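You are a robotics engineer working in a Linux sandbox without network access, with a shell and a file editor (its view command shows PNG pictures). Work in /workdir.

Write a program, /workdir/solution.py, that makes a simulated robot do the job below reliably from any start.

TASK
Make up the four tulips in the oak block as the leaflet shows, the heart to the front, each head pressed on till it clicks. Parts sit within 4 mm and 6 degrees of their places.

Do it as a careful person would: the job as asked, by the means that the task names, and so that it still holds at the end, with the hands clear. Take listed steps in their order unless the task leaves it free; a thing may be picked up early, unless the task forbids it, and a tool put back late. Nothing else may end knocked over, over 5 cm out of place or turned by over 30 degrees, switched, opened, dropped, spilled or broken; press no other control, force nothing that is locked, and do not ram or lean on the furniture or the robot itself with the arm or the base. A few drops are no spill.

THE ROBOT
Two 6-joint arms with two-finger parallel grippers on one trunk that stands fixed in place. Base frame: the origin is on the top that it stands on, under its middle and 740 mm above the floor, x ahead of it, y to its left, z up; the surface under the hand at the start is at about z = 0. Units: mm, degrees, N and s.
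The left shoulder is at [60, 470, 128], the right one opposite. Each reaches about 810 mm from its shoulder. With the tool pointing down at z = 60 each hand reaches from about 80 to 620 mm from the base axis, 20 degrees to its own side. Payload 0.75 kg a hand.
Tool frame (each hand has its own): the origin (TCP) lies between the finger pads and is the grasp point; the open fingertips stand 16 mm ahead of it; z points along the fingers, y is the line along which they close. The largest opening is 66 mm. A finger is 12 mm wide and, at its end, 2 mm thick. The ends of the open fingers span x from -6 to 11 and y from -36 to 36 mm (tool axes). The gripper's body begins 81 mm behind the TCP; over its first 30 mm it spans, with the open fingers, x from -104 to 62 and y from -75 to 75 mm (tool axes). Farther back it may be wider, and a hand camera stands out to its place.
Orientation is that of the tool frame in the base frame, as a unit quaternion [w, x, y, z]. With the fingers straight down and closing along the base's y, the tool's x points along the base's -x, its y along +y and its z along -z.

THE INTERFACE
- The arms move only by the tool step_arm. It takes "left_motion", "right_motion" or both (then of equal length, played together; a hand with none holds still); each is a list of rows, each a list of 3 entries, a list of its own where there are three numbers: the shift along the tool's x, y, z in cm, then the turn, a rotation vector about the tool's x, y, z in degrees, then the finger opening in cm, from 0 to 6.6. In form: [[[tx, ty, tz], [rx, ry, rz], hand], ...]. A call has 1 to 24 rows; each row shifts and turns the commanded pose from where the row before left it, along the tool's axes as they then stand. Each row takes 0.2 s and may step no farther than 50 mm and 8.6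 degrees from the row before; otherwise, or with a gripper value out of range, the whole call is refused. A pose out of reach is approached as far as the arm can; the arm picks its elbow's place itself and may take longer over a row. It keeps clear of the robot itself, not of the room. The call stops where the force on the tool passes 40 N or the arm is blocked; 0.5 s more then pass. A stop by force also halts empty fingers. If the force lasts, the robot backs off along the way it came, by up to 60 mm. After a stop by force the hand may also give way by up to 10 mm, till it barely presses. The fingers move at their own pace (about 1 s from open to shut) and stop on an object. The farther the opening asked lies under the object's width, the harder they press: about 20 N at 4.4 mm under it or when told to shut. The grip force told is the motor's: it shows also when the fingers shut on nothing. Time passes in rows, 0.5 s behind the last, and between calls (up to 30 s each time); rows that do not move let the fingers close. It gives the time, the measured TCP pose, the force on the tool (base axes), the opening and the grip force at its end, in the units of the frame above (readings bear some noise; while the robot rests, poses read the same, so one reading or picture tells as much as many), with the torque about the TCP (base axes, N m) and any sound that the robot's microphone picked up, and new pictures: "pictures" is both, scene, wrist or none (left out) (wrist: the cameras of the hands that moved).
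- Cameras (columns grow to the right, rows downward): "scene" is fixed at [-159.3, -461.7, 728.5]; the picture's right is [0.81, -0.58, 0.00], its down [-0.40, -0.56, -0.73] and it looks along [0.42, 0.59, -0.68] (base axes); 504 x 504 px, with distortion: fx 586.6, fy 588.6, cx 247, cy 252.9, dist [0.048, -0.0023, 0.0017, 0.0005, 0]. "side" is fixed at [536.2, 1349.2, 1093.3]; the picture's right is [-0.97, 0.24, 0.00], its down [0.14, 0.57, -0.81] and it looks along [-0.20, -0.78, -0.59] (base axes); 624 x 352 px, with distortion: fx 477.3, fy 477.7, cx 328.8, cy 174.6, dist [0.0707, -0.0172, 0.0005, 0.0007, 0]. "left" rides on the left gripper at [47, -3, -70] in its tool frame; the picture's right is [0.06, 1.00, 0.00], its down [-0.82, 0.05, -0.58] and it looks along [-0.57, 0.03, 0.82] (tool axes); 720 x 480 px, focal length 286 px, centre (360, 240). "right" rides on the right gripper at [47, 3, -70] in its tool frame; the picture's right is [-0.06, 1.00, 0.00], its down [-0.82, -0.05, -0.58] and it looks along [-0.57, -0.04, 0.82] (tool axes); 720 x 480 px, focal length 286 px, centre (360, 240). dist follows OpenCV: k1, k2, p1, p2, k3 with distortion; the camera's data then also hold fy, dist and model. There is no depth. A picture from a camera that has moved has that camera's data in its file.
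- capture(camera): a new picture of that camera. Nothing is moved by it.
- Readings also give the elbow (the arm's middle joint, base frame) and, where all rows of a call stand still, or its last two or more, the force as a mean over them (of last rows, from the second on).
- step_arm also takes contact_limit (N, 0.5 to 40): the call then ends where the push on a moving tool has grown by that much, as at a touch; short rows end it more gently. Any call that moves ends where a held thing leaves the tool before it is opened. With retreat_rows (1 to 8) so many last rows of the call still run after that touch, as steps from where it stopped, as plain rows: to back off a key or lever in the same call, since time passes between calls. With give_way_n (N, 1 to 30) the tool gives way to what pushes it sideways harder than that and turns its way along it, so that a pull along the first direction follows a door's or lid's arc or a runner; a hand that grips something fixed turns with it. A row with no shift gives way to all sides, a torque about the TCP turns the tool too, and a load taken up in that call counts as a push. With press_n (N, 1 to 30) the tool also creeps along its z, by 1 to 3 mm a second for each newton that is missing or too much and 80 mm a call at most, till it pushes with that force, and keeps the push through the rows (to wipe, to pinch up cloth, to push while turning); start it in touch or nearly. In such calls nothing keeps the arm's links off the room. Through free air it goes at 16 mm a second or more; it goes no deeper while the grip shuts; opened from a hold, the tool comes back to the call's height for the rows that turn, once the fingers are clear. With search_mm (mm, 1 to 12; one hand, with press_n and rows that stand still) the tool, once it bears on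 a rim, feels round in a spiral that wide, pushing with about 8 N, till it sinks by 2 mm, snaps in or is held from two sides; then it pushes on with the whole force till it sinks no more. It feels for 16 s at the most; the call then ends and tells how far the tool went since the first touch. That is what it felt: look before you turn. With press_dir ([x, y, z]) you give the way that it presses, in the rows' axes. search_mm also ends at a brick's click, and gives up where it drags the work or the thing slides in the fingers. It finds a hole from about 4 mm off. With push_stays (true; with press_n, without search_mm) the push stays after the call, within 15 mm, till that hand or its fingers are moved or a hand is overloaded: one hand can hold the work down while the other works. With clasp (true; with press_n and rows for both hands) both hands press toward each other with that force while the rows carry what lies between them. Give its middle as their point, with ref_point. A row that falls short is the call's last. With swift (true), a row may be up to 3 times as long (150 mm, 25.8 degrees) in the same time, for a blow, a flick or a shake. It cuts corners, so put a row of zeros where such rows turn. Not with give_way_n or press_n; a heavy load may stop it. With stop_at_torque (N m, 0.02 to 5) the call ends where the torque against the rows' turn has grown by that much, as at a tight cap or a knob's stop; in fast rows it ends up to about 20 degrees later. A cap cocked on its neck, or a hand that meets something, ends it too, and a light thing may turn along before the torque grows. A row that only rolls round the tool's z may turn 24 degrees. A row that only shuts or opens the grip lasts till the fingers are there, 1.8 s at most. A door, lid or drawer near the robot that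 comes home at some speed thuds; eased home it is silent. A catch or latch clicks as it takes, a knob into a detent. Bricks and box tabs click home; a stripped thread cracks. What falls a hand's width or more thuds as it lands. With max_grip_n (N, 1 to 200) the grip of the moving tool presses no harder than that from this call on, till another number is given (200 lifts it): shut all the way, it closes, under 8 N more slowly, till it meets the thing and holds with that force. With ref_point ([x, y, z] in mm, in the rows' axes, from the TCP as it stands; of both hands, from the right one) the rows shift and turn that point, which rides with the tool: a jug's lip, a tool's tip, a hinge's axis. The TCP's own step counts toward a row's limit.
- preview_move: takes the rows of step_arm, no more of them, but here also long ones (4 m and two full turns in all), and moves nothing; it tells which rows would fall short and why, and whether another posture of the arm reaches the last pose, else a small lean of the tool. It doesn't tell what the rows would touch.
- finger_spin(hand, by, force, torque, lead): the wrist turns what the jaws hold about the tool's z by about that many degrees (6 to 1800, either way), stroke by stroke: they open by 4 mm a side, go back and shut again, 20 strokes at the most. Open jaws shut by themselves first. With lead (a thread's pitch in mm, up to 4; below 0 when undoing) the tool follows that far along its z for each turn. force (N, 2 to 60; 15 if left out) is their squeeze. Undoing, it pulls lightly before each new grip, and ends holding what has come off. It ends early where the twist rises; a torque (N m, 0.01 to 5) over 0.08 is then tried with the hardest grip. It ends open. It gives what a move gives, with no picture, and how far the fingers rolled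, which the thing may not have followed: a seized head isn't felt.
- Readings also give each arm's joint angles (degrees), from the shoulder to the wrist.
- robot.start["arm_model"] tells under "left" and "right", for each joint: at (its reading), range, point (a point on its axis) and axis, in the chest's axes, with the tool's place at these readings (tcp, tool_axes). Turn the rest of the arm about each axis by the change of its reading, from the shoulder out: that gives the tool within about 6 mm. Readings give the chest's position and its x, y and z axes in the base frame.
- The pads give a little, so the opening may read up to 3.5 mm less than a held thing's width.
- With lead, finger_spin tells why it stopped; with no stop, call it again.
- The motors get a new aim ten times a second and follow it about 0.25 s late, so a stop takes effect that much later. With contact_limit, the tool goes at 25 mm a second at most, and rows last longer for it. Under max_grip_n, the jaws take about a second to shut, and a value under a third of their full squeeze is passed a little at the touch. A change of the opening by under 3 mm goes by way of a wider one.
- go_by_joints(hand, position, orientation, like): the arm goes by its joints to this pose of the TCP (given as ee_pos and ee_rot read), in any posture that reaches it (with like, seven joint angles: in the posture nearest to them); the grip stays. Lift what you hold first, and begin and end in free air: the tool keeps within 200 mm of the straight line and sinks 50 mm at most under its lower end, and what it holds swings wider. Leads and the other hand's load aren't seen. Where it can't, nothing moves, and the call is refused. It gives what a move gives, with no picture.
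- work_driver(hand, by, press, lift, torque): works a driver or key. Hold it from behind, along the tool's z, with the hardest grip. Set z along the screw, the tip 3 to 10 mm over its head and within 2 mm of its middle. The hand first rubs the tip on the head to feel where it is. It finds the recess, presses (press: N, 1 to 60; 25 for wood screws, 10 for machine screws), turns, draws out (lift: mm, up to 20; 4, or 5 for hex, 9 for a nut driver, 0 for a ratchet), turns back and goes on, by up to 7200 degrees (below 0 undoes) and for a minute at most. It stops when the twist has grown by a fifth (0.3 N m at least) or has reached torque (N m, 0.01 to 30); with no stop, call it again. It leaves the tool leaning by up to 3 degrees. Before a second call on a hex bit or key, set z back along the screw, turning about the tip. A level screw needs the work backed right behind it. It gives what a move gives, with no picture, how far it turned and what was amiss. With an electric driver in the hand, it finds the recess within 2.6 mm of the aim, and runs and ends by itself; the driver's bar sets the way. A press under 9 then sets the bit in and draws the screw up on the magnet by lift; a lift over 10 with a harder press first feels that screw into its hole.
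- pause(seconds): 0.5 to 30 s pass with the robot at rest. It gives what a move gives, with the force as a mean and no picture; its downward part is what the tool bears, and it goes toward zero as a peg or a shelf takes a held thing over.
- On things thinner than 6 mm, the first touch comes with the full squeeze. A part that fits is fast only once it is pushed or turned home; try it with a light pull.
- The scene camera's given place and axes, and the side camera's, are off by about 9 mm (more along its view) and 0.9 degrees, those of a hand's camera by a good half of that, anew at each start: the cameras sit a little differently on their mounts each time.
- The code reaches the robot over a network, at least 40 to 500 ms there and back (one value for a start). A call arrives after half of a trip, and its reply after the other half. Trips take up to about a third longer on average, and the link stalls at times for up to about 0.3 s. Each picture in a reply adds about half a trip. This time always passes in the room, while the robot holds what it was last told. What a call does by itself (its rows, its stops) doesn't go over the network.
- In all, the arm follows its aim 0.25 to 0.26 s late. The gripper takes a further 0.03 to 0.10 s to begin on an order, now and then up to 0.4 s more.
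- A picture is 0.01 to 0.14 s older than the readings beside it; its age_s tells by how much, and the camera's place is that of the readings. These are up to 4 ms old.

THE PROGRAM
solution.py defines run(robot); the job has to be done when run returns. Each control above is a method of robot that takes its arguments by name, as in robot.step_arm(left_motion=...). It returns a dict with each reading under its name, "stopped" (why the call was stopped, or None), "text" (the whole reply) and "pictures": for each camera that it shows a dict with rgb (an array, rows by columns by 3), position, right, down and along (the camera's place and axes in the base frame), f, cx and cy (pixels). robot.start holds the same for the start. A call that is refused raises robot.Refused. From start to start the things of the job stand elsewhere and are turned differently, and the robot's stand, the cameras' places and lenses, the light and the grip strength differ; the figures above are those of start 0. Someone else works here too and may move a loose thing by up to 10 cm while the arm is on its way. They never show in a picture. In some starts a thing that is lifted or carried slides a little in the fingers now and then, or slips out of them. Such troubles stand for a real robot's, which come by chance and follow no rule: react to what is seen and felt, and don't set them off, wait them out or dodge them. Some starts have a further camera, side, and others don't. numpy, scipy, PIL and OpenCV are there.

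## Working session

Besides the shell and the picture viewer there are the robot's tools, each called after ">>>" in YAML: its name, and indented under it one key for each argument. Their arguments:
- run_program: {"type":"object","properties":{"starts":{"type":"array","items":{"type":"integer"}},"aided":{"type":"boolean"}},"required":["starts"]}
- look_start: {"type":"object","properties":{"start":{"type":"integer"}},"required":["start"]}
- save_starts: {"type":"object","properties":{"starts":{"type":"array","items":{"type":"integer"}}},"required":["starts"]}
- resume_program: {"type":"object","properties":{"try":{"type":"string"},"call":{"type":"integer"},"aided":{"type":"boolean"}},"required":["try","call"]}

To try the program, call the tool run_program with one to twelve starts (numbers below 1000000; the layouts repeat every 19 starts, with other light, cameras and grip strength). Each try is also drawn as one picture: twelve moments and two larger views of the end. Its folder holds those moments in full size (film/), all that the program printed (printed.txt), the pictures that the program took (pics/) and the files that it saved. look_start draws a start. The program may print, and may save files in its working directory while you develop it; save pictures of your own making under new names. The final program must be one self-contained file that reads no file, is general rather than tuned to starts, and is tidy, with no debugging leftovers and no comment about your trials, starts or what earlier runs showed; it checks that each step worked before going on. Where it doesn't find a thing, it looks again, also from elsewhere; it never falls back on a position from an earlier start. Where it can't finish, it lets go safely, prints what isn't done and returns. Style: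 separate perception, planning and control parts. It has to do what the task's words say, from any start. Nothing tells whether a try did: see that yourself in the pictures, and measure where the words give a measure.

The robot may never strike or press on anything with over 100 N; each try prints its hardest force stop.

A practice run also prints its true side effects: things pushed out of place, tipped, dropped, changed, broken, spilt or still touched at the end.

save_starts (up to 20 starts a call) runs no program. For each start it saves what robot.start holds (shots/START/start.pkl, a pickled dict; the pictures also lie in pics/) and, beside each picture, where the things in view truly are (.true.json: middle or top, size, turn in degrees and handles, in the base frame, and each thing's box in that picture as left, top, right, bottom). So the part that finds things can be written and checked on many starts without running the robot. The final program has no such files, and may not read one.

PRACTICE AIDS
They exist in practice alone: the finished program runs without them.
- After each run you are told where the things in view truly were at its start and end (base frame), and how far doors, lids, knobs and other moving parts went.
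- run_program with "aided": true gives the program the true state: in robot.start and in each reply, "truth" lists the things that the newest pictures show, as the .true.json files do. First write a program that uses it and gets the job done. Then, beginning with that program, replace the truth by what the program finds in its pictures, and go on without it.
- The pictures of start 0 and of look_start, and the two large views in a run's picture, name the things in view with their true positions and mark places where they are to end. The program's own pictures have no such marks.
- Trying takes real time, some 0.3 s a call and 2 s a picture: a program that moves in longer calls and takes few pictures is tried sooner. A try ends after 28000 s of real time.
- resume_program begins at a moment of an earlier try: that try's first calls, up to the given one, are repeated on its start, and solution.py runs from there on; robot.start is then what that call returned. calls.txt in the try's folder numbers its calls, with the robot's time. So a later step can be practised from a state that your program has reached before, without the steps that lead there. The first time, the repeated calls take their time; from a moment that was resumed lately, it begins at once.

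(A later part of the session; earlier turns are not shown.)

```bash
cd /workdir; cat w/s4_control.py w/s5_job.py
```

```text
# =============================================================================================
# Control: soft, sticky joints under a controller that takes steps of the tool
# =============================================================================================

class Arm:
    """One arm: where it is, what it was last told, and what it carries."""

    # How far the command must lead a joint to move it against friction, and its N m per degree.
    FRICTION = np.array([0.12, 0.85, 0.35, 0.04, 0.1, 0.0])
    STIFFNESS = np.array([2.5, 4.8, 5.3, 1.1, 1.25, 0.5])
    # How far a joint gives way to gravity, in degrees for a N m.
    DROOP = np.array([0.0, -0.28, 0.0, 0.7, 0.4, 0.0])
    # The controller passes over very small steps unless a little roll comes with them.
    WIGGLE = np.array([0.0, 0.0, 0.0, 0.0, 0.0, 0.8])

    def __init__(self, side, start):
        self.side = side
        self.model = ArmModel(side, start)
        self.read = self.model.start_joints
        self.aim = self.read.copy()
        self.opening = self.width = WIDE_OPEN
        self.squeeze = 200.0
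        self.sag, self.trend = np.array([0.0, -1.3, 0.0, 0.0, 0.0, 0.0]), np.zeros(6)
        self.part, self.held, self.source = None, None, None
        self.force = np.zeros(3)

    @property
    def joints(self):
        return self.model.true_joints(self.read)

    @property
    def tool(self):
        return self.model.tool(self.joints)

    @property
    def load(self):
        return NO_BALLS if self.part is None else place_balls(self.held, self.part.bulk)

    @property
    def holds(self):
        """Whether the fingers still span the part that they took."""
        return self.part is not None and self.width > 0.5 * self.part.width

    @property
    def foot(self):
        """The held part's foot in the tool frame."""
        return self.held[:3, 3]

    @property
    def body(self):
        return arm_balls(self.model, self.joints, self.width, self.load)

    def strain(self, joints, force, point=(0.0, 0.0, 0.0)):
        """What to add to the command for the hand to push with this force at a point of the tool."""
        return np.degrees(force @ self.model.rates(joints, point)) / 1000.0 / self.STIFFNESS

    def rest(self, read):
        """The command under which the joints stay at these read angles without strain."""
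        return read - self.sag - self.DROOP * self.model.loads(read)

    def aims_along(self, path):
        """Commands that take the joints along a path of read angles, leading each against its friction."""
        aims = []
        for before, after in zip([self.read] + path, path):
            ways = np.sign(after - before) * (np.abs(after - before) > 0.02)
            self.trend = np.where(ways, ways, self.trend)
            aims.append(self.rest(after) + ways * self.FRICTION)
        return aims

    def step_toward(self, goal, point, weights):
        """The best small step toward these true joint angles, for the place of a point of the tool.

        The big joints move jerkily, so they stay stuck where the wrist can make up for them.
        """
        error = goal - self.joints
        rates = np.vstack([self.model.rates(self.joints, point) * np.array(weights)[:, None],
                           0.3 * self.model.chain(self.joints)[2].T])
        options = []
        for big in itertools.product((False, True), repeat=3):
            free = np.array(big + (True,) * 3)
            step = np.zeros(6)
            step[free] = np.linalg.lstsq(rates[:, free], rates @ error, rcond=None)[0]
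            jerks = free * np.sqrt(self.FRICTION) * np.where(step * self.trend > 0, 0.07, 0.2) * length(rates.T)
            options.append((length(np.r_[rates @ (error - step), jerks]), step))
        return min(options, key=lambda option: option[0])[1]

    def rows_to(self, aim):
        """Rows that take the command to these read angles, none longer than a row may be."""
        before, after = self.model.chain(self.aim)[0], self.model.chain(aim)[0]
        step = inverse(before) @ after
        rotation = turn_vector(step)
        if length(step[:3, 3]) > 48 or length(rotation) > 8.4 or np.abs(aim - self.aim).max() > 16:
            return self.rows_to((self.aim + aim) / 2) + self.rows_to(aim)
        self.aim = aim
        return [[(step[:3, 3] / 10).tolist(), rotation.tolist(), self.opening / 10]]


class Rig:
    """Both arms and their cameras."""

    def __init__(self, robot, scene):
        self.robot, self.scene = robot, scene
        self.left, self.right = Arm("left", robot.start), Arm("right", robot.start)
        self.arms = self.left, self.right
        self.models = self.left.model, self.right.model
        self.snaps = 0

    def other(self, arm):
        return self.right if arm is self.left else self.left

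    def arm_of(self, model):
        return self.left if model is self.left.model else self.right

    def take_in(self, reply):
        for arm in self.arms:
            arm.read = arm.model.joints_in(reply)
            arm.width = reply[arm.side + "_gripper_width"]
            arm.force = np.array(reply[arm.side + "_force"])
        self.snaps += any(line.startswith("heard") and ("snap" in line or "click" in line) for line in reply["text"].splitlines())
        return reply

    def send(self, aims, **options):
        """Plays lists of commands, by arm, together."""
        rows = {arm: [] for arm in aims}
        for k in range(max(map(len, aims.values()))):
            for arm, some in aims.items():
                rows[arm] += arm.rows_to(some[min(k, len(some) - 1)])
            for arm in aims:
                rows[arm] += arm.rows_to(arm.aim) * (max(map(len, rows.values())) - len(rows[arm]))
        for k in range(0, max(map(len, rows.values())), 24):
            motions = {arm.side + "_motion": some[k:k + 24] for arm, some in rows.items()}
            reply = self.take_in(self.robot.step_arm(**motions, **options))
            if reply["stopped"] or "now the measured one" in reply["text"]:
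                for arm in aims:
                    arm.aim = arm.read.copy()
                raise Trouble(reply["stopped"] or "an arm fell short")

    def follow(self, arm, path, learn=0.0):
        """Takes an arm along true joint angles; learn is the share of its miss that is put down to sag."""
        path = [arm.model.read_joints(joints) for joints in path]
        last = path[-1] - ([arm.read] + path)[-2]
        aims, rest = arm.aims_along(path), arm.rest(path[-1])
        self.send({arm: aims + [aim + arm.WIGGLE * way for aim in (aims[-1], rest) for way in (1, -1)] + [rest]})
        NOTES.append((LOG[-1]["n"], "follow", arm.side, path[-1], arm.read, last, arm.sag.copy(), learn, len(path)))
        telling = (np.abs(last) > 0.02) | (np.arange(6) > 2)
        arm.sag += learn * telling * np.clip(arm.read - path[-1], -1.0, 1.0)

    def carry(self, poses, forces):
        """Takes both tools through lists of poses together, each pushing with its list of forces."""
        aims = {}
        for arm in self.arms:
            path = [arm.model.read_joints(self.joints_for(arm, pose)) for pose in poses[arm]]
            some = [aim + arm.strain(joints, force) for aim, joints, force in zip(arm.aims_along(path), path, forces[arm])]
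            aims[arm] = some + [some[-1] + arm.WIGGLE, some[-1]]
        self.send(aims)

    def space(self, arm, opening=None, load=None, ignore=(), other=None):
        """The arm's room. other stands for the other arm's body where that is to be elsewhere."""
        obstacles = self.scene.obstacles(ignore, self.other(arm).body if other is None else other)
        return Space(arm.model, obstacles, arm.width if opening is None else opening,
                     arm.load if load is None else load)

    def joints_for(self, arm, pose):
        joints = arm.model.reach(pose, arm.model.SPARE)
        if joints is None:
            raise Trouble(f"the {arm.side} arm can't reach a pose")
        return joints

    def travel(self, arm, pose):
        """Goes to a pose by any free path."""
        self.follow(arm, self.space(arm).route(arm.joints, self.joints_for(arm, pose)), 0.5)

    def visit(self, arm, poses):
        """Goes to each of these poses to which there is a path, and yields there."""
        for pose in poses:
            try:
                self.travel(arm, pose)
            except NoPath:
                continue
            yield pose

    def park(self, arm):
        """Takes a hand out of the other's way."""
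        side = 1.0 if arm is self.left else -1.0
        pose = frame(hand_axes(-30 * side, 0), (260.0, 370.0 * side, 270.0))
        if length(arm.tool[:3, 3] - pose[:3, 3]) > 40:
            self.travel(arm, pose)

    def line(self, arm, poses, pace):
        """The joint path that takes the tool through the poses in straight steps of this length."""
        path = []
        for a, b in zip([arm.tool] + list(poses), poses):
            span = max(length(b[:3, 3] - a[:3, 3]), 2.5 * length(turn_vector(inverse(a) @ b)))
            shares = np.linspace(0, 1, int(span / pace) + 2)[1:]
            path += [self.joints_for(arm, between(a, b, share)) for share in shares]
        return path

    def slide(self, arm, *poses, pace=12.0, learn=0.7):
        self.follow(arm, self.line(arm, poses, pace), learn)

    def draw_back(self, arm, ignore):
        """Draws an open hand straight back from a part, as far as there is room."""
        distance = self.space(arm, ignore=[ignore.name]).retreat(arm.tool)
        self.slide(arm, backed(arm.tool, 12.0), backed(arm.tool, distance), pace=9.0)

    def nudge(self, arm, pose, point, weights=(1.0, 1.0, 0.4), learn=0.5):
        """One small move that brings a point of the tool toward where this pose has it."""
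        self.follow(arm, [arm.joints + arm.step_toward(self.joints_for(arm, pose), point, weights)], learn)

    def settle(self, arm, pose, within, point=(0.0, 0.0, 0.0), weights=(1.0, 1.0, 0.4), tries=5):
        """Nudges the joints until a point of the tool is where this pose has it."""
        for _ in range(tries):
            note("settle", place(arm.tool, point) - place(pose, point))
            if length((place(pose, point) - place(arm.tool, point)) * weights) < within:
                return
            self.nudge(arm, pose, point, weights)

    def rub(self, arm, point, radius):
        """Circles a point of the tool by the wrist alone, and keeps up whatever push there is."""
        rates = arm.tool[:3, :3].T @ arm.model.rates(arm.joints, point)[:, 3:5]
        steps = [np.linalg.lstsq(rates, heading(60 * k) * (1.5, 1.0, 0.0) * radius, rcond=None)[0] for k in range(12)]
        self.send({arm: [arm.aim + np.r_[0.0, 0.0, 0.0, step, 0.0] for step in steps] + [arm.aim] * 2})

    def press(self, arm, most, deepest):
        """Presses the held part straight down, harder and harder, until it snaps or has sunk so far."""
        snaps, rest, start = self.snaps, arm.aim, place(arm.tool, arm.foot)
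        for force in np.arange(2.5, most + 0.1, 2.5):
            gone = place(arm.tool, arm.foot) - start
            if self.snaps > snaps or -gone[2] > deepest:
                break
            rest = rest + arm.step_toward(self.joints_for(arm, shifted(arm.tool, gone * (-0.7, -0.7, 0.0))), arm.foot, (1.0, 1.0, 0.7))
            aim = rest + arm.strain(arm.joints, -Z * force, arm.foot)
            self.send({arm: [aim + arm.WIGGLE, aim]})
            note("press", force, place(arm.tool, arm.foot) - start, arm.force, self.snaps - snaps)

    def relax(self, arm):
        self.send({arm: [(arm.aim + arm.rest(arm.read)) / 2] + [arm.rest(arm.read)] * 2})

    def grip(self, arm, opening, force=200.0):
        """Moves the fingers alone and returns the opening that they come to."""
        if (opening, force) != (arm.opening, arm.squeeze):
            arm.opening, arm.squeeze = float(opening), force
            self.send({arm: [arm.aim] * 2}, max_grip_n=force)
        return arm.width

    def look(self, *arms):
        """New pictures from the cameras of these arms, at rest."""
        still = {arm.side + "_motion": arm.rows_to(arm.aim) for arm in arms}
        reply = self.take_in(self.robot.step_arm(pictures="wrist", **still))
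        hands = {arm: [place(arm.tool, solid) for solid in hand_solids(arm.width)] for arm in self.arms}
        views = [View(arm.model, reply, hands[self.other(arm)]) for arm in arms]
        return views if len(arms) > 1 else views[0]


# =============================================================================================
# The job: looking
# =============================================================================================

class Table:
    """What is known of the things on the table, and the looking that it comes from."""

    def __init__(self, rig):
        self.rig, self.scene = rig, rig.scene
        self.block, self.calibrated = None, False
        self.stems = [Stem(size) for size in STEM_LENGTHS]
        self.leaves = [Leaf(number) for number in range(1, len(HOLES) + 1)]
        self.heads = [Head(colour) for colour in HEAD_COLOURS]
        # Until they have been seen, the parts and the leaflet may be anywhere within these.
        self.scene.put_box("unseen", frame(origin=(300, 0, 0)), (500, 600, 85))
        self.scene.put_box("leaflet", frame(turn(Y * 25), (440, 110, 0)) @ frame(origin=(100, 0, 100)), (100, 320, 200))

    def put(self, part, pose):
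        part.pose = pose
        self.scene.drop(part.name)
        if pose is not None:
            part.last_seen = place(pose, part.probes[:, :3].mean(0))
            self.scene.put_part(part, pose)

    def put_block(self, pose):
        self.block = levelled(pose)
        self.scene.put_block(self.block)

    def views_of(self, arm, spot, distance, count, azimuth=None):
        self.rig.park(self.rig.other(arm))
        self.rig.grip(arm, WIDE_OPEN)
        poses = survey_views(self.rig.space(arm), np.array(spot, float), distance, count, azimuth)
        return [self.rig.look(arm) for _ in self.rig.visit(arm, poses)]

    def seek_block(self, arm):
        """Looks over the table from several places until the block is seen."""
        spots = [(320, 20), (250, 20), (390, 20), (320, 140), (320, -100)]
        if self.block is not None:
            spots.insert(0, self.block[:2, 3])
        for x, y in spots:
            for _ in self.rig.visit(arm, overhead_views(self.rig.space(arm), np.array([x, y, BLOCK_TOP]), 3)):
                fit = find_block(self.rig.look(arm))
                if fit:
                    self.put_block(refit_block([fit.marks[0].view], fit.pose).pose if self.calibrated else fit.pose)
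                    return fit
        raise Trouble("the block is not to be seen")

    def calibrate(self):
        """Looks at the block from many postures, to learn how each arm and camera is off."""
        rig = self.rig
        for _ in range(3):
            finger_fits, block_fits = [], []
            for arm in (rig.right, rig.left):
                rig.park(rig.other(arm))
                fits = [self.seek_block(arm)]
                for _ in rig.visit(arm, varied_views(rig.space(arm), place(self.block, Z * BLOCK_TOP), 8)):
                    fits.append(find_block(rig.look(arm)))
                fits = [fit for fit in fits if fit]
                finger_fits += find_fingers([fit.marks[0].view for fit in fits])
                block_fits += fits
            block, misfits = calibrate(rig.models, finger_fits, block_fits, self.block)
            self.put_block(block)
            note("calibrate", misfits, [arm.model.errors.copy() for arm in rig.arms], self.block)
            if len(block_fits) >= 10 and np.percentile(misfits, 85) < 5:
                self.calibrated = True
                return [fit.marks[0].view for fit in block_fits]
        raise Trouble("the cameras could not be calibrated")

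    def survey_stems(self):
        """Finds the stems and their rest, with the left hand's camera."""
        arm, seen = self.rig.left, []
        for spot in ((270, 260, 20), (220, 190, 20), (340, 320, 20), (200, 330, 20), (350, 170, 20)):
            views = self.views_of(arm, spot, 380, 2, -80)
            poses = [fit.pose @ frame(origin=Z * stem.size / 2) for stem, fit in find_stems(views, self.stems).items()]
            seen += views
            if poses:
                middle = np.mean(poses, 0)
                views = self.views_of(arm, middle[:3, 3], 290, 3, bearing(middle[:3, 2]) - 90)
                for stem, fit in find_stems(views, self.stems).items():
                    self.put(stem, fit.pose)
            if all(stem.pose is not None for stem in self.stems):
                break
        raised = [stem.pose @ frame(origin=Z * stem.shoulder / 2) for stem in self.stems if stem.pose is not None and stem.pose[2, 3] > 12]
        if raised:
            middle = np.mean(raised, 0)
            rest = flat_frame(*middle[:2, 3], bearing(middle[:3, 2]), middle[2, 3] - REST_STEMS)
            half = REST_HALF[1] + 20.0 * (len(self.stems) - len(raised))
            self.scene.put_box("rest", rest, (REST_HALF[0], half, REST_PLATE))
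            for side in (1, -1):
                self.scene.put_box(f"rail {side}", rest @ frame(origin=X * REST_RAILS * side), (4.0, half, REST_TOP), rim=True)
        return seen

    def survey_board(self):
        """Finds the heads, the leaves and their peg board, with the right hand's camera."""
        arm, seen = self.rig.right, []
        for spot in ((310, -180, 30), (240, -110, 30), (400, -250, 30), (230, -270, 30), (400, -100, 30)):
            views = self.views_of(arm, spot, 380, 3, 70)
            seen += views
            fits = [find_head(views, head, around(spot, 260)) for head in self.heads if head.colour != "white"]
            if sum(fit is not None for fit in fits) < 2:
                continue
            middle = np.median([fit.pose[:3, 3] for fit in fits if fit], 0)
            views = self.views_of(arm, middle + (80, 10, 15), 260, 4, 80)
            for head in self.heads:
                fit = find_head(views, head, around(middle, 130))
                self.put(head, fit and fit.pose)
            for leaf, fit in zip(self.leaves, find_leaves(views, around(middle + (130, 10, 0), 170), len(self.leaves))):
                self.put(leaf, fit.pose)
            if all(part.pose is not None for part in self.leaves + self.heads):
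                break
        feet = np.array([part.pose[:3, 3] for part in self.leaves + self.heads if part.pose is not None and part.pose[2, 2] > 0.9])
        board = find_board(views, feet)
        if board is None:
            raise Trouble("the peg board is not to be seen")
        self.scene.put_box("board", board, (*BOARD_HALF, BOARD_TOP), rim=True)
        self.scene.balls["pegs"] = balls(place(board, np.vstack([PEGS + Z * z for z in (2, 6, 10, PEG_TOP - BOARD_TOP - 2)])), 2.8)
        self.scene.put_box("beyond the board", frame(origin=(300, board[1, 3] - 460, 0)), (500, 300, 45))
        note("board", board)
        return seen

    def survey(self):
        views = self.calibrate()[::2] + self.survey_stems() + self.survey_board()
        for view in views:
            view.update()
        leaflet = find_leaflet(views)
        if leaflet is not None:
            back = frame(turn(Y * LEAFLET_LEAN)) @ frame(origin=(70, 0, LEAFLET_HEIGHT / 2))
            self.scene.put_box("leaflet", leaflet @ back, (73, LEAFLET_HALF + 5, LEAFLET_HEIGHT / 2 + 5), rim=True)
            self.scene.put_box("leaflet's foot", leaflet @ frame(origin=X * (LEAFLET_DEPTH + 60) / 2), (LEAFLET_DEPTH / 2 - 25, LEAFLET_HALF + 5, 100))
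        self.scene.drop("unseen")
        note("survey", leaflet, {part.name: part.pose for part in self.stems + self.leaves + self.heads} and 0)
        note("parts", [(part.name, part.pose) for part in self.stems + self.leaves + self.heads])

    def rescan(self, part, spot, distance, radius):
        """Takes new pictures of a place and notes the loose parts of this one's kind that they show."""
        arm = self.rig.left if spot[1] > 20 else self.rig.right
        views, region = self.views_of(arm, (*spot[:2], 20.0), distance, 3), around(spot, radius)
        if len(views) < 2:
            return
        if isinstance(part, Stem):
            for stem, fit in find_stems(views, self.stems).items():
                if not stem.fitted:
                    self.put(stem, fit.pose)
        elif isinstance(part, Head):
            fit = find_head(views, part, region)
            self.put(part, fit and fit.pose)
        else:
            self.put(part, None)
            for fit in find_leaves(views, region, len(self.leaves)):
                known = [leaf for leaf in self.leaves if leaf.pose is not None and length(leaf.pose[:3, 3] - fit.pose[:3, 3]) < 12]
                leaf = next(iter(known or [leaf for leaf in [part] + self.leaves if leaf.pose is None and not leaf.fitted]), None)
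                if leaf is not None and not leaf.fitted:
                    self.put(leaf, fit.pose)

    def search(self, part):
        """Looks for a part where it was last, then all over the table."""
        spots = sorted(box_corners((200, 400), (-330, -110, 110, 330), [0]), key=lambda spot: length(spot - part.last_seen))
        for spot in [part.last_seen] + spots:
            self.rescan(part, spot, 330, 200)
            if part.pose is not None:
                self.rescan(part, part.last_seen, 260, 90)
            if part.pose is not None:
                note("found", part.name, part.pose)
                return
        raise Trouble(f"the {part.name} is not to be found")

    def close_looks(self, target, pitches, count, ignore):
        """Yields pictures of a thing on the block from one side after another, up to count from each hand."""
        rig, seen = self.rig, self.scene.obstacles([part.name for part in ignore])
        poses = {arm: close_views(rig.space(arm, WIDE_OPEN, other=NO_BALLS), target, pitches, seen, self.block[:3, 0], count)
                 for arm in rig.arms}
        for arm in sorted(rig.arms, key=lambda arm: (-len(poses[arm]), length(arm.tool[:3, 3] - target))):
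            rig.park(rig.other(arm))
            rig.grip(arm, WIDE_OPEN)
            for _ in rig.visit(arm, poses[arm]):
                yield rig.look(arm)
```

```bash
cd /workdir; sed -n 1,270p w/s6_job.py
```

```text
# =============================================================================================
# The job: handling
# =============================================================================================

class Hands:
    """Picks parts up and puts them on their seats. One hand works while the other's camera watches."""

    def __init__(self, rig, table):
        self.rig, self.table = rig, table
        self.random = np.random.default_rng(0)
        # After setbacks, chance has a say in the choice of grasps and ways, so that others get tried.
        self.setbacks = 0

    @property
    def planner(self):
        return Planner(self.rig.models, self.rig.scene, self.table.block, lambda: self.random.uniform(0.0, 1.5 * self.setbacks))

    def grasp(self, arm, part, grasp):
        rig = self.rig
        rig.park(rig.other(arm))
        rig.grip(arm, part.width + 14.0)
        rig.travel(arm, backed(part.pose @ hand_on(grasp), 50))
        fit = find_again(rig.look(arm), part)
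        moved = length(place(fit.pose, Z * grasp.height) - place(part.pose, Z * grasp.height))
        note("again", fit.support, moved, fit.pose)
        if fit.support > 0.4 and moved < 6:
            self.table.put(part, fit.pose)
        elif not part.fitted:
            self.table.put(part, None)
            raise Trouble(f"the {part.name} is no longer where it was")
        tool = part.pose @ hand_on(grasp)
        rig.slide(arm, backed(tool, 30), backed(tool, 8))
        rig.settle(arm, tool, 1.0, weights=(1.0, 1.0, 1.0))
        arm.part, arm.held = part, inverse(hand_on(grasp))
        width = rig.grip(arm, 0.0, 20.0)
        note("gripped", width, arm.tool[:3, 3] - tool[:3, 3])
        if not 0.6 * part.width < width < part.width + 4:
            self.let_go(arm)
            self.table.put(part, part.pose if part.fitted else None)
            raise Trouble(f"the fingers missed the {part.name}")
        self.table.put(part, None)

    def take(self, parts, seat):
        """Sees to it that a hand holds one of these parts; returns that arm."""
        for arm in self.rig.arms:
            if arm.part in parts:
                return arm
        for part in parts:
            if part.pose is None:
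                self.table.search(part)
        model, part, grasp = self.planner.pick(parts, seat)
        arm = self.rig.arm_of(model)
        self.grasp(arm, part, grasp)
        arm.source = arm.tool
        axis = (arm.tool @ arm.held)[:3, 2]
        self.rig.slide(arm, shifted(arm.tool, 22 * (axis if axis[2] > 0.9 else Z)), pace=4.0, learn=0.3)
        self.rig.slide(arm, shifted(arm.tool, Z * 23))
        return arm

    def let_go(self, arm, pose=None):
        """Opens the fingers and draws the hand back; the part is then at this pose, or where the hand had it."""
        part, pose = arm.part, arm.tool @ arm.held if pose is None else pose
        self.rig.grip(arm, part.width + 10.0)
        arm.part = None
        self.table.put(part, pose)
        self.rig.draw_back(arm, part)

    def put_back(self, arm):
        """Returns the held part to where it came from."""
        part = arm.part
        self.rig.park(self.rig.other(arm))
        self.rig.travel(arm, shifted(arm.source, Z * 45))
        self.rig.slide(arm, shifted(arm.source, Z * 2), pace=4.0, learn=0.0)
        self.let_go(arm)
        self.table.put(part, None)

    def bring(self, arm, seat):
        """Takes the held part over a seat; returns the way, and the poses from which the other hand can watch."""
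        rig = self.rig
        try:
            way, watches = self.planner.fitting(arm.model, arm.part, arm.held, seat)
        except Trouble:
            self.put_back(arm)
            raise
        note("way", way.cost, bearing(way.tool[:3, 2]), way.depth, arm.model.reach(way.tool))
        rig.park(rig.other(arm))
        rig.grip(rig.other(arm), WIDE_OPEN)
        rig.travel(arm, shifted(way.tool, Z * 2 * HOVER))
        return way, watches

    def see_held(self, arm, views, play):
        """Measures anew how the part sits in the hand; returns whether it was seen."""
        pads = arm.tool @ frame(origin=(PAD_MIDDLE, 0.0, 7.0))
        fit = find_held(views, arm.part, arm.tool @ arm.held, pads, play)
        if fit.support < 0.55:
            fit = max(fit, find_held(views, arm.part, arm.tool @ arm.held, pads, 3.0), key=lambda fit: fit.support)
        change = inverse(pads) @ fit.pose @ inverse(arm.tool @ arm.held) @ pads
        note("held", fit.support, change[:3, 3], turn_vector(change))
        if fit.support > 0.35:
            arm.held = inverse(arm.tool) @ fit.pose
            if abs(turn_vector(change)[1]) > 9:
                raise Trouble(f"the {arm.part.name} has turned in the fingers")
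        return fit.support > 0.35

    def over(self, arm, seat, gap):
        """The tool pose that has the held part in line with a seat, its foot so far above it."""
        part = arm.tool @ arm.held
        return frame(turn_onto(part[:3, 2], seat[:3, 2]) @ part[:3, :3], place(seat, Z * gap)) @ inverse(arm.held)

    def line_up(self, arm, find_seat, gaps):
        """Corrects the hand by both cameras until the part is right over its seat; returns the seat or None."""
        rig, unseen = self.rig, 0
        for attempt in range(9):
            views = rig.look(arm, rig.other(arm))
            if not arm.holds:
                raise Trouble(f"the {arm.part.name} has slipped")
            seat = find_seat(views)
            if seat is None or not self.see_held(arm, views, 1.0 if attempt == unseen else 0.4):
                note("unseen", seat)
                unseen += 1
                if unseen > 1 + attempt // 3:
                    break
                continue
            off = inverse(seat) @ arm.tool @ arm.held
            aside, lean = length(off[:2, 3]), angle_between(off[:3, 2], Z)
            note("off", off[:3, 3], lean, seat)
            if aside < 0.5 + 0.07 * attempt and lean < 2.5 + 0.2 * attempt and off[2, 3] < gaps[1] + 2:
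                return seat
            rough = aside > 2.5 or lean > 5
            rig.settle(arm, self.over(arm, seat, gaps[0 if rough else 1]), 0.8 if rough else 0.45, arm.foot, tries=4)
        return None

    def depth(self, arm, seat):
        return -place(inverse(seat) @ arm.tool, arm.foot)[2]

    def lower(self, arm, seat, depths):
        """Lowers the held part in small steps and rubs it in where it lags; returns how deep it has got."""
        start = self.over(arm, seat, 0.0)
        for depth in depths:
            self.rig.nudge(arm, shifted(start, -seat[:3, 2] * depth), arm.foot, (1.0, 1.0, 0.7), 0.0)
            note("lower", depth, place(inverse(seat) @ arm.tool, arm.foot), arm.force)
            if self.depth(arm, seat) < depth - 2.5:
                self.rig.rub(arm, arm.foot, 1.5)
                note("rubbed", depth, place(inverse(seat) @ arm.tool, arm.foot), arm.force)
            if self.depth(arm, seat) < depth - 4.5:
                break
        return self.depth(arm, seat)

    def mate(self, arm, seat, find_seat, enter):
        """Gets the held part started on its seat by enter(measured seat); returns that frame and the way."""
        rig = self.rig
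        way, watches = self.bring(arm, seat)
        try:
            for watch in rig.visit(rig.other(arm), watches):
                note("watch", bearing(watch[:3, 2]), angle_between(watch[:3, 2], -Z), rig.other(arm).model.reach(watch))
                rig.slide(arm, shifted(way.tool, Z * HOVER), pace=5.0)
                for _ in range(2):
                    found = self.line_up(arm, find_seat, (10.0, 3.5))
                    if found is None:
                        break
                    if enter(found):
                        return found, way
                    rig.look(arm, rig.other(arm))
                    rig.slide(arm, self.over(arm, found, 10.0), pace=4.0, learn=0.0)
            raise Trouble(f"the {arm.part.name} would not go on")
        except Trouble:
            if not arm.holds:
                # A part that slips over its seat may well have fallen onto it.
                return seat.pose, None
            rig.slide(arm, shifted(arm.tool, Z * (2 * HOVER + self.depth(arm, seat.pose))), pace=5.0, learn=0.0)
            raise

    def push_home(self, part, excess):
        """Takes hold of a part that sits too high, and pushes it down."""
        home = shifted(part.pose, -Z * excess)
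        lift = BLOCK_TOP + 12 - part.pose[2, 3] if isinstance(part, Stem) else 0.0
        model, _, grasp = self.planner.pick([part], lift=lift)
        arm = self.rig.arm_of(model)
        self.grasp(arm, part, grasp)
        try:
            self.rig.slide(arm, shifted(arm.tool, -Z * min(excess, 20.0)), pace=4.0, learn=0.0)
            self.rig.press(arm, 20.0 if isinstance(part, Head) else 2.5, 8.0)
            self.rig.relax(arm)
        finally:
            self.let_go(arm, home)

    def swing(self, leaf, angle):
        """Turns a leaf on its stem by swinging the hand that holds its collar, in as many strokes as it takes."""
        rig, foot = self.rig, leaf.pose[:3, 3] * (1, 1, 0) + Z * BLOCK_TOP
        _, model, pitch, first, last = min(self.planner.swings(leaf, foot, angle),
                                           key=lambda swing: swing[0] + length(rig.arm_of(swing[1]).tool[:3, 3] - foot) / 900)
        arm = rig.arm_of(model)
        note("swing", angle, arm.side, pitch, first, last)
        arc = [collar_hand(foot, azimuth, pitch) for azimuth in np.linspace(first, last, int(abs(last - first) / 4) + 2)]
        rig.park(rig.other(arm))
        rig.grip(arm, leaf.width + 11.0)
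        rig.travel(arm, backed(arc[0], rig.space(arm, ignore=[leaf.name]).retreat(arc[0])))
        rig.slide(arm, backed(arc[0], 20), backed(arc[0], 8))
        try:
            for stroke in range(round(angle / (last - first))):
                if stroke:
                    rig.slide(arm, *arc[::-1], learn=0.3)
                rig.settle(arm, arc[0], 1.0, weights=(1.0, 1.0, 1.0))
                note("collar", rig.grip(arm, 0.0, 10.0))
                rig.slide(arm, *arc[1:], learn=0.0)
                note("swung", arm.tool[:3, 3] - arc[-1][:3, 3], bearing(arm.tool[:3, 2]), arm.width, arm.force)
                rig.grip(arm, leaf.width + 11.0)
        finally:
            rig.grip(arm, leaf.width + 11.0)
            rig.draw_back(arm, leaf)
        self.table.put(leaf, flat_frame(*foot[:2], bearing(leaf.pose[:3, 0]) + angle, BLOCK_TOP))
        return arm

    def move_block(self, hold, steps):
        """Squeezes the block between both hands and takes it through these poses, with these pitches of the hands."""
        rig, block = self.rig, self.table.block
        steps = [(block, steps[0][1])] + (steps[1:] or steps)

        def carry(steps, force, gap=0.0):
            rig.carry({arm: [end_hand(pose, hold, arm.side, pitches[k], gap) for pose, pitches in steps] for k, arm in enumerate(rig.arms)},
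                      {arm: [pose[:3, 0] * hold.left_end * force * (2 * k - 1) for pose, _ in steps] for k, arm in enumerate(rig.arms)})

        def span():
            left, right = (place(arm.tool, (PAD_MIDDLE, 0.0, -2.0)) for arm in rig.arms)
            return flat_frame(*(left + right)[:2] / 2, bearing(left - right))

        rig.park(rig.right)
        besides = {arm: end_hand(block, hold, arm.side, pitch, 7.0) for arm, pitch in zip(rig.arms, steps[0][1])}
        for arm, beside in besides.items():
            rig.grip(arm, 0.0, 10.0)
            rig.travel(arm, backed(beside, 32))
        if not holes_agree(rig.look(*rig.arms), place(block, HOLES)):
            raise Trouble("the block has been moved")
        for arm, beside in besides.items():
            rig.slide(arm, beside, pace=8.0)
            rig.settle(arm, beside, 1.5, weights=(1.0, 1.0, 1.0), tries=2)
        try:
            for force in (0.0, 6.0, 11.0):
                carry(steps[:1], force)
            grip = inverse(span()) @ block
            note("squeezed", grip, rig.left.force, rig.right.force, rig.left.tool[:3, 3], rig.right.tool[:3, 3])
            carry([(between(a, b, share), np.multiply(p, 1 - share) + np.multiply(q, share))
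                   for (a, p), (b, q) in zip(steps, steps[1:]) for share in (1 / 3, 2 / 3, 1.0)], 11.0)
            goal, pitches = steps[-1]
            lead = np.zeros(3)
            for _ in range(4):
                behind = inverse(span() @ grip) @ goal
                lag = np.r_[behind[:2, 3], bearing(behind[:3, 0])]
                note("lag", lag, span() @ grip, rig.left.force, rig.right.force)
                if length(lag * (0.3, 0.3, 1.0)) < 1.0:
                    break
                lead = np.clip(lead + 0.7 * lag, -8.0, 8.0)
                carry([(goal @ flat_frame(*lead), pitches)] * 2, 11.0)
            self.table.put_block(span() @ grip)
            carry([(self.table.block, pitches)] * 2, 0.0, 6.0)
        finally:
            for arm in rig.arms:
                rig.slide(arm, backed(arm.tool, 32), pace=9.0, learn=0.3)


# =============================================================================================
# The job: the leaflet's steps
# =============================================================================================

class Job:
    def __init__(self, robot):
        self.rig = Rig(robot, Scene())
        self.table = Table(self.rig)
```

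```bash
cd /workdir; sed -n 271,490p w/s6_job.py; cat w/dev.py w/x_data.py
```

```text
        self.hands = Hands(self.rig, self.table)
        self.leaves = [None] * len(HOLES)
        self.verdicts = []

    def persist(self, step, *arguments):
        """Tries a step until it has worked."""
        for setbacks in range(6):
            self.hands.setbacks = setbacks
            try:
                if setbacks:
                    self.regroup(setbacks % 3 == 0)
                return step(*arguments)
            except Trouble as trouble:
                reason = trouble
                note("SETBACK", step.__name__, arguments, str(trouble))
        raise reason

    def regroup(self, afresh):
        """After a setback: forgets a part that has slipped, and puts one that is held back if asked to start afresh."""
        for arm in self.rig.arms:
            if arm.holds and afresh:
                self.hands.put_back(arm)
            elif arm.part is not None and not arm.holds:
                arm.part.last_seen = place(arm.tool @ arm.held, arm.part.probes[:, :3].mean(0))
                arm.part = None

    def unfit(self, part):
        part.fitted = False
        self.table.put(part, None)
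        raise Trouble(f"the {part.name} is not in its place")

    def missing_at(self, block, within):
        """How many parts could not be fitted with the block at this pose; near places share a verdict."""
        table = self.table
        if all(length(spot - block[:2, 3]) > within for spot, _ in self.verdicts):
            self.verdicts.append((block[:2, 3], rehearse(self.rig.models, table.scene, block, table.stems, table.leaves, table.heads)))
        return min(self.verdicts, key=lambda verdict: length(verdict[0] - block[:2, 3]))[1]

    def turn_block(self):
        """Brings the block, heart to the front, to a place where all the parts can be fitted."""
        rig, table, bearable = self.rig, self.table, 0
        for stroke in range(8):
            rig.park(rig.left)
            rig.grip(rig.right, WIDE_OPEN)
            table.seek_block(rig.right)
            askew = abs(wrap(bearing(table.block[:3, 0]) - HEART_TO_FRONT))
            note("block", table.block, askew)
            tell("oak block")
            if askew < 2.0 + 0.2 * stroke and (stroke > 5 or self.missing_at(table.block, 2.0) <= bearable):
                return
            spaces = [rig.space(arm, 0.0, ignore=["block"], other=NO_BALLS) for arm in rig.arms]
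            planner, ways = BlockPlanner(spaces, rig.scene.obstacles(["block", "table"]), table.block), []
            while len(ways) < 8 and all(missing > bearable for missing, _ in ways):
                planner.shunned = [spot for spot, missing in self.verdicts if missing > bearable]
                way = planner.search()
                ways.append((self.missing_at(planner.pose(way[-1][0]), 8.0), way))
            bearable, way = min(ways, key=lambda pair: pair[0])
            note("stroke", bearable, len(way), planner.pose(way[-1][0]))
            self.hands.move_block(*planner.first_stroke(way))
        raise Trouble("the block could not be turned")

    def insert_stem(self, number):
        hands, table = self.hands, self.table
        stem = table.stems[number]
        seat = seat_for(stem, table.block, number)
        if not stem.fitted:
            arm = hands.take([stem], seat)
            hole, way = hands.mate(arm, seat, lambda views: find_hole(views, seat.pose),
                                   lambda hole: hands.lower(arm, hole, (-1, 2, 5, 8, 11)) > 7)
            if way:
                self.rig.slide(arm, hands.over(arm, hole, -way.depth), pace=3.0, learn=0.0)
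            stem.fitted = True
            hands.let_go(arm, frame(origin=(*hole[:2, 3], BLOCK_TOP - HOLE_DEPTH)))
        self.check_stem(stem)

    def check_stem(self, stem):
        top = place(stem.pose, Z * stem.shoulder)
        excesses = (stem_excess(view, stem) for view in self.table.close_looks(top, (55, 65), 2, [stem]))
        excess = next((excess for excess in excesses if excess is not None), None)
        note("stem excess", excess)
        if excess is None:
            self.unfit(stem)
        if excess > 3.5:
            self.table.put(stem, shifted(stem.pose, Z * excess))
            self.hands.push_home(stem, excess)
            raise Trouble(f"the {stem.name} stood too high")

    def top_of(self, number):
        stem = self.table.stems[number]
        return stem.pose @ frame(origin=Z * stem.size)

    def thread_leaf(self, number):
        hands, table, stem = self.hands, self.table, self.table.stems[number]
        seat = seat_for(table.leaves[0], table.block, number)._replace(pose=self.top_of(number))
        if self.leaves[number] is None:
            arm = hands.take([leaf for leaf in table.leaves if not leaf.fitted], seat)
            leaf = arm.part
            top, way = hands.mate(arm, seat, lambda views: find_stem_top(views, stem),
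                                  lambda top: hands.lower(arm, top, (0, 3, 6, 9, 13)) > 8)
            foot = shifted(stem.pose, Z * HOLE_DEPTH)
            self.leaves[number], leaf.fitted = leaf, True
            try:
                if way:
                    line = frame(turn_onto(Z, top[:3, 3] - foot[:3, 3]), top[:3, 3])
                    self.rig.slide(arm, hands.over(arm, line, -way.depth), pace=6.0, learn=0.0)
                    note("down", place(inverse(line) @ arm.tool, arm.foot), arm.force)
            finally:
                hands.let_go(arm, foot @ flat_frame(0, 0, bearing((arm.tool @ arm.held)[:3, 0])))
        self.point_leaf(number)

    def see_leaf(self, number):
        """Measures a threaded leaf; returns by how much it has yet to be turned."""
        table, leaf, stem = self.table, self.leaves[number], self.table.stems[number]
        hole, views = shifted(stem.pose, Z * HOLE_DEPTH), []
        target = hole[:3, 3] + Z * 42
        for view in table.close_looks(target, (25, 40, 55, 65), 3, [leaf, stem]):
            views.append(view)
            if len(views) >= 3:
                block = refit_block(views, table.block)
                fit = find_threaded_leaf(views, hole, stem.size - HOLE_DEPTH)
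                if fit:
                    table.put_block(block.pose if block.support > 0.15 else table.block)
                    table.put(leaf, fit.pose)
                    error = wrap(bearing(table.block[:3, 0]) + LEAF_DIRECTIONS[number] - bearing(np.cross(fit.pose[:3, 1], Z)))
                    note("leaf", number, error, fit.support, bearing(np.cross(fit.pose[:3, 1], Z)), block.support, bearing(block.pose[:3, 0]), fit.pose)
                    tell_leaf(hole)
                    return error
        self.leaves[number] = None
        self.unfit(leaf)

    def point_leaf(self, number):
        for attempt in range(8):
            error, leaf = self.see_leaf(number), self.leaves[number]
            if leaf.pose[2, 3] > BLOCK_TOP + 3.5:
                self.hands.push_home(leaf, leaf.pose[2, 3] - BLOCK_TOP)
            elif abs(error) > 2.0 + 0.25 * attempt:
                self.hands.swing(leaf, error)
            else:
                return
        raise Trouble(f"leaf {number + 1} could not be pointed the right way")

    def press_head(self, number):
        rig, hands, stem, head = self.rig, self.hands, self.table.stems[number], self.table.heads[number]
        seat = seat_for(head, self.table.block, number)._replace(pose=self.top_of(number))

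        def enter(top):
            snaps = rig.snaps
            if hands.lower(arm, top, (0.0, 1.5, 3.0)) > -1.0 and rig.snaps == snaps:
                rig.press(arm, 20.0, 8.0 - hands.depth(arm, top))
            note("seated", hands.depth(arm, top), rig.snaps - snaps)
            rig.relax(arm)
            return rig.snaps > snaps

        if not head.fitted:
            arm = hands.take([head], seat)
            top, _ = hands.mate(arm, seat, lambda views: find_stem_top(views, stem), enter)
            head.fitted = True
            hands.let_go(arm, frame(origin=(*top[:2, 3], seat.pose[2, 3] - PIN_LENGTH)))
        self.check_head(number)

    def check_head(self, number):
        table, head, views = self.table, self.table.heads[number], []
        target = head.pose[:3, 3] + Z * 10
        for view in table.close_looks(target, (60, 70), 2, [head, table.stems[number]]):
            views.append(view)
            fit = fit_part(views, head, head.pose, [2, 2, 0.01, 4, 4, 3], (9, 5, 3, 2))
            excess = fit.pose[2, 3] - self.top_of(number)[2, 3] + PIN_LENGTH
            note("head", number, fit.support, excess, fit.pose)
            if len(views) >= 2 and fit.support > 0.3:
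                table.put(head, fit.pose)
                if excess < 2.0:
                    return
                self.hands.push_home(head, 0.0)
                raise Trouble(f"the {head.name} sat too high")
        self.unfit(head)

    def steps(self):
        """The leaflet's steps in their order, then a last look at what the later ones may have upset."""
        yield "looking over the table", self.table.survey
        yield "turning the block", self.turn_block
        for number in STEM_ORDER:
            yield f"stem {number + 1}", self.insert_stem, number
        for number in LEAF_ORDER:
            yield f"leaf {number + 1}", self.thread_leaf, number
        for number in HEAD_ORDER:
            yield f"the {HEAD_COLOURS[number]} head", self.press_head, number
        for number in (0, 1, 2, 3):
            yield f"the last check of leaf {number + 1}", self.thread_leaf, number

    def clear_hands(self):
        for arm in self.rig.arms:
            for move in [self.hands.put_back] * arm.holds + [self.rig.park]:
                try:
                    move(arm)
                except Trouble as trouble:
                    print(f"The {arm.side} hand could not be cleared: {trouble}")


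def run(robot):
    job = Job(robot)
    steps = list(job.steps())
    for k, (name, step, *arguments) in enumerate(steps):
        try:
            job.persist(step, *arguments)
            job.done = k + 1
            checkpoint(job, name)
        except Trouble as trouble:
            print(f"Stopped because {trouble}. Not done: {', '.join(name for name, *_ in steps[k:])}.")
            break
    else:
        print("The four tulips are made up.")
    job.clear_hands()


import os, pickle, time, traceback
np.set_printoptions(precision=2, suppress=True, linewidth=170)
LOG = []
class Spy:
    def __init__(s, robot):
        s.robot, s.start, s.Refused, s.n = robot, robot.start, robot.Refused, 0
        s.keep(robot.start, 'start', {})
    def keep(s, r, name, kw):
        d = dict(r); d['pictures'] = {k: {a: b for a, b in p.items() if a != 'rgb'} for k, p in r.get('pictures', {}).items()}
        d.update(n=s.n, call=name, kw={k: v for k, v in kw.items() if not k.endswith('motion')}, wall=time.time(), cpu=time.process_time())
        for p in r.get('pictures', {}).values(): p['n'] = s.n
        LOG.append(d); Spy.last = r
        for t in r.get('truth') or []: TRUTH.setdefault(t['name'], []).append((s.n, t))
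    def __getattr__(s, name):
        def call(**kw):
            if os.path.exists('/workdir/STOP') or os.path.exists('STOP') or time.time() - LOG[0]['wall'] > 6000: raise RuntimeError('stopped by hand')
            r = getattr(s.robot, name)(**kw); s.n += 1; s.keep(r, name, kw); return r
        return call
TRUTH = {}
NOTES = []
def _short(v):
    if isinstance(v, np.ndarray) and v.shape == (4, 4): return 'T%s z%s x%s' % (v[:3, 3].round(1), v[:3, 2].round(2), v[:3, 0].round(2))
    if isinstance(v, float): return '%.2f' % v
    if isinstance(v, (list, tuple)): return '[' + ', '.join(map(_short, v)) + ']'
    return str(v)
def note(*a):
    n = LOG[-1]['n'] if LOG else -1
    NOTES.append((n,) + tuple(tuple(x) if hasattr(x, '_fields') else x for x in a))
    with open('notes.txt', 'a') as f: f.write('%d t%.0f %s\n' % (n, next((r['time_s'] for r in LOG[::-1] if 'time_s' in r), 0), ' '.join(map(_short, a))))
def savelog():
    pickle.dump(dict(log=LOG, notes=NOTES), open('log.pkl', 'wb'))
def start_number(): return int(os.getcwd().split('start')[-1].split('_')[0])
class _P(pickle.Pickler):
    def persistent_id(s, o):
        if isinstance(o, Spy): return '@robot'
        if isinstance(o, type) and globals().get(o.__name__) is o and o.__module__ == __name__: return o.__name__
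def checkpoint(job, name):
    n = LOG[-1]['n']; note('CHECKPOINT', name)
    with open('ck_%d.pkl' % n, 'wb') as f: _P(f).dump(job)
    savelog()
def restore(robot, run, n):
    class U(pickle.Unpickler):
        def persistent_load(s, k): return robot if k == '@robot' else globals()[k]
    robot.n = n; LOG[-1]['n'] = n
    job = U(open('/workdir/runs/%s/ck_%d.pkl' % (run, n), 'rb')).load()
    note('calibrate', [], [a.model.errors.copy() for a in job.rig.arms], job.table.block)
    NOTES.append((n, 'models', [a.model.__dict__ for a in job.rig.arms]))
    return job
def tell(*names):
    for name in names:
        L = TRUTH.get(name)
        for n, t in (L or []):
            if n == L[-1][0]: note('truth', n, name, t.get('centre'), 'yaw', t.get('yaw'), 'tilt', t.get('tilt'), t.get('foot_top_z'))
def tell_leaf(hole):
    for t in Spy.last.get('truth') or []:
        if t['name'] == 'tulip leaf' and length(np.array(t['centre'][:2]) - hole[:2, 3]) < 22: note('truth leaf', t['centre'], 'dir', wrap(t['yaw'] + 90), 'tilt', t['tilt'])
def go_on(job):
    steps = list(job.steps())
    for k, (name, step, *arguments) in list(enumerate(steps))[job.done:]:
        try: job.persist(step, *arguments); job.done = k + 1; checkpoint(job, name)
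        except Trouble as trouble: print('Stopped', name, trouble); break
    job.clear_hands()
STEM_NAMES = ['short stem', 'longest stem', 'long stem', 'shortest stem']
_main = globals().get('experiment') or run
def run(robot):
    try: _main(Spy(robot))
    except Exception:
        note('CRASH', traceback.format_exc()); print(traceback.format_exc()[-600:])
    finally:
        import resource; note('end cpu', time.process_time(), 'MB', resource.getrusage(0).ru_maxrss // 1024, 'wall', time.time() - LOG[0]['wall']); savelog()


def true_leaf(hole):
    return min((t for t in Spy.last.get('truth') or [] if t['name']=='tulip leaf'),key=lambda t:length(np.array(t['centre'][:2])-hole[:2]),default=dict(yaw=0,tilt=-1,centre=[0,0,0]))
def drops(job):
    rig,T,H=job.rig,job.table,job.hands; rnd=np.random.default_rng(start_number())
    parts=[T.stems[rnd.integers(2)],T.leaves[0],T.heads[1],T.stems[2+rnd.integers(2)],T.heads[rnd.choice([0,2,3])],T.leaves[1]]
    for k,part in enumerate(parts):
        try:
            arm=H.take([part],None); a=arm.tool
            share=rnd.choice([0,0.3,0.6,1.0]); goal=a[:3,3]*(1-share)+place(T.block,Z*60)*share+np.r_[rnd.normal(0,12,2),rnd.uniform(10,110)]
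            tilt=turn(Y*rnd.uniform(0,30))
            for pose in (frame(turn(Z*rnd.uniform(-30,30))@a[:3,:3],goal),frame(a[:3,:3],goal),frame(hand_axes(0,20),goal+Z*40),shifted(a,Z*30)):
                j=arm.model.reach(pose)
                if j is not None and rig.space(arm).clearance(j)>8: rig.travel(arm,pose); break
            spot=place(arm.tool@arm.held,part.probes[:,:3].mean(0))
            rig.grip(arm,WIDE_OPEN); arm.part=None; robot=rig.robot; rig.take_in(robot.pause(seconds=3))
            rig.scene.put_box('unseen',frame(origin=(300,0,0)),(500,600,20))
            rig.slide(arm,shifted(arm.tool,Z*30))
            looker=rig.left if spot[1]>20 else rig.right; n0=LOG[-1]['n']
            rig.scene.put_box('unseen',frame(origin=(300,0,0)),(500,600,85))
            T.views_of(looker,(*spot[:2],20.),330,3); n1=LOG[-1]['n']
            T.views_of(looker,(*spot[:2],20.),250,3); rig.scene.drop('unseen')
            note('DROP',part.name,spot,n0,n1,LOG[-1]['n']); checkpoint(job,'drop')
        except Trouble as e: note('SETBACK',part.name,str(e)); rig.scene.drop('unseen'); job.regroup(False)
def swings(job,number,count):
    rig,T=job.rig,job.table; leaf=job.leaves[number]; rnd=np.random.default_rng(start_number())
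    foot=leaf.pose[:3,3]*(1,1,0)+Z*BLOCK_TOP; arm=rig.right
    sp=job.hands.planner.space(arm.model,leaf.width+11,[leaf.name]); pitch=58.
    free=[a for a in range(-40,90,4) if sp.room([backed(collar_hand(foot,a,pitch),d) for d in(0,24)],2)>2 and arm.model.reach(collar_hand(foot,a,pitch))[2]>50]
    lo,hi=min(free),max(free); note('free',free)
    rig.park(rig.left); rig.grip(arm,leaf.width+11); az=(lo+hi)/2
    rig.travel(arm,backed(collar_hand(foot,az,pitch),36)); rig.slide(arm,backed(collar_hand(foot,az,pitch),8)); rig.look(arm)
    for k in range(count):
        big=k%4==3; ang=(hi-lo-4)*(1 if start_number()%2 else -1) if big else rnd.uniform(-7,7)
        first=(lo+2 if ang>0 else hi-2) if big else rnd.uniform(lo+7,hi-7); force=10. if big else rnd.choice([3.,10.]); dz=0 if big else rnd.choice([-3,0,3])
        f=foot+Z*dz
        rig.slide(arm,*[collar_hand(f,a,pitch) for a in np.linspace(az,first,int(abs(az-first)/6)+2)[1:]],learn=0.3)
        arc=[collar_hand(f,a,pitch) for a in np.linspace(first,first+ang,int(abs(ang)/4)+2)]
        rig.settle(arm,arc[0],1.0,weights=(1.,1.,1.)); rig.look(arm); n=LOG[-1]['n']; y=[true_leaf(foot)]; a0=arm.tool
        rig.grip(arm,0.,force); y.append(true_leaf(foot))
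        rig.slide(arm,*arc[1:],learn=0.); y.append(true_leaf(foot)); a1=arm.tool
        rig.grip(arm,leaf.width+11); y.append(true_leaf(foot)); az=first+ang
        note('SW',n,first,ang,force,dz,[wrap(t['yaw']+90) for t in y],[t['tilt'] for t in y],bearing(a0[:3,2]),bearing(a1[:3,2]),a0[:3,3]-arc[0][:3,3],a1[:3,3]-arc[-1][:3,3])
    rig.draw_back(arm,leaf)
def experiment(robot):
    job=Job(robot); job.persist(job.table.survey); job.done=1; checkpoint(job,'survey')
    if start_number()%19 not in (4,5,9,12): return drops(job)
    job.persist(job.turn_block); checkpoint(job,'block')
    job.persist(job.insert_stem,3); checkpoint(job,'stem')
    job.point_leaf=job.see_leaf; job.persist(job.thread_leaf,3); del job.point_leaf; checkpoint(job,'leaf')
    swings(job,3,28); job.see_leaf(3); checkpoint(job,'swings')
    for k in (1,0):
        job.persist(job.insert_stem,k)
    for k in (0,1,3):
        job.persist(job.press_head,k); checkpoint(job,'head')
```

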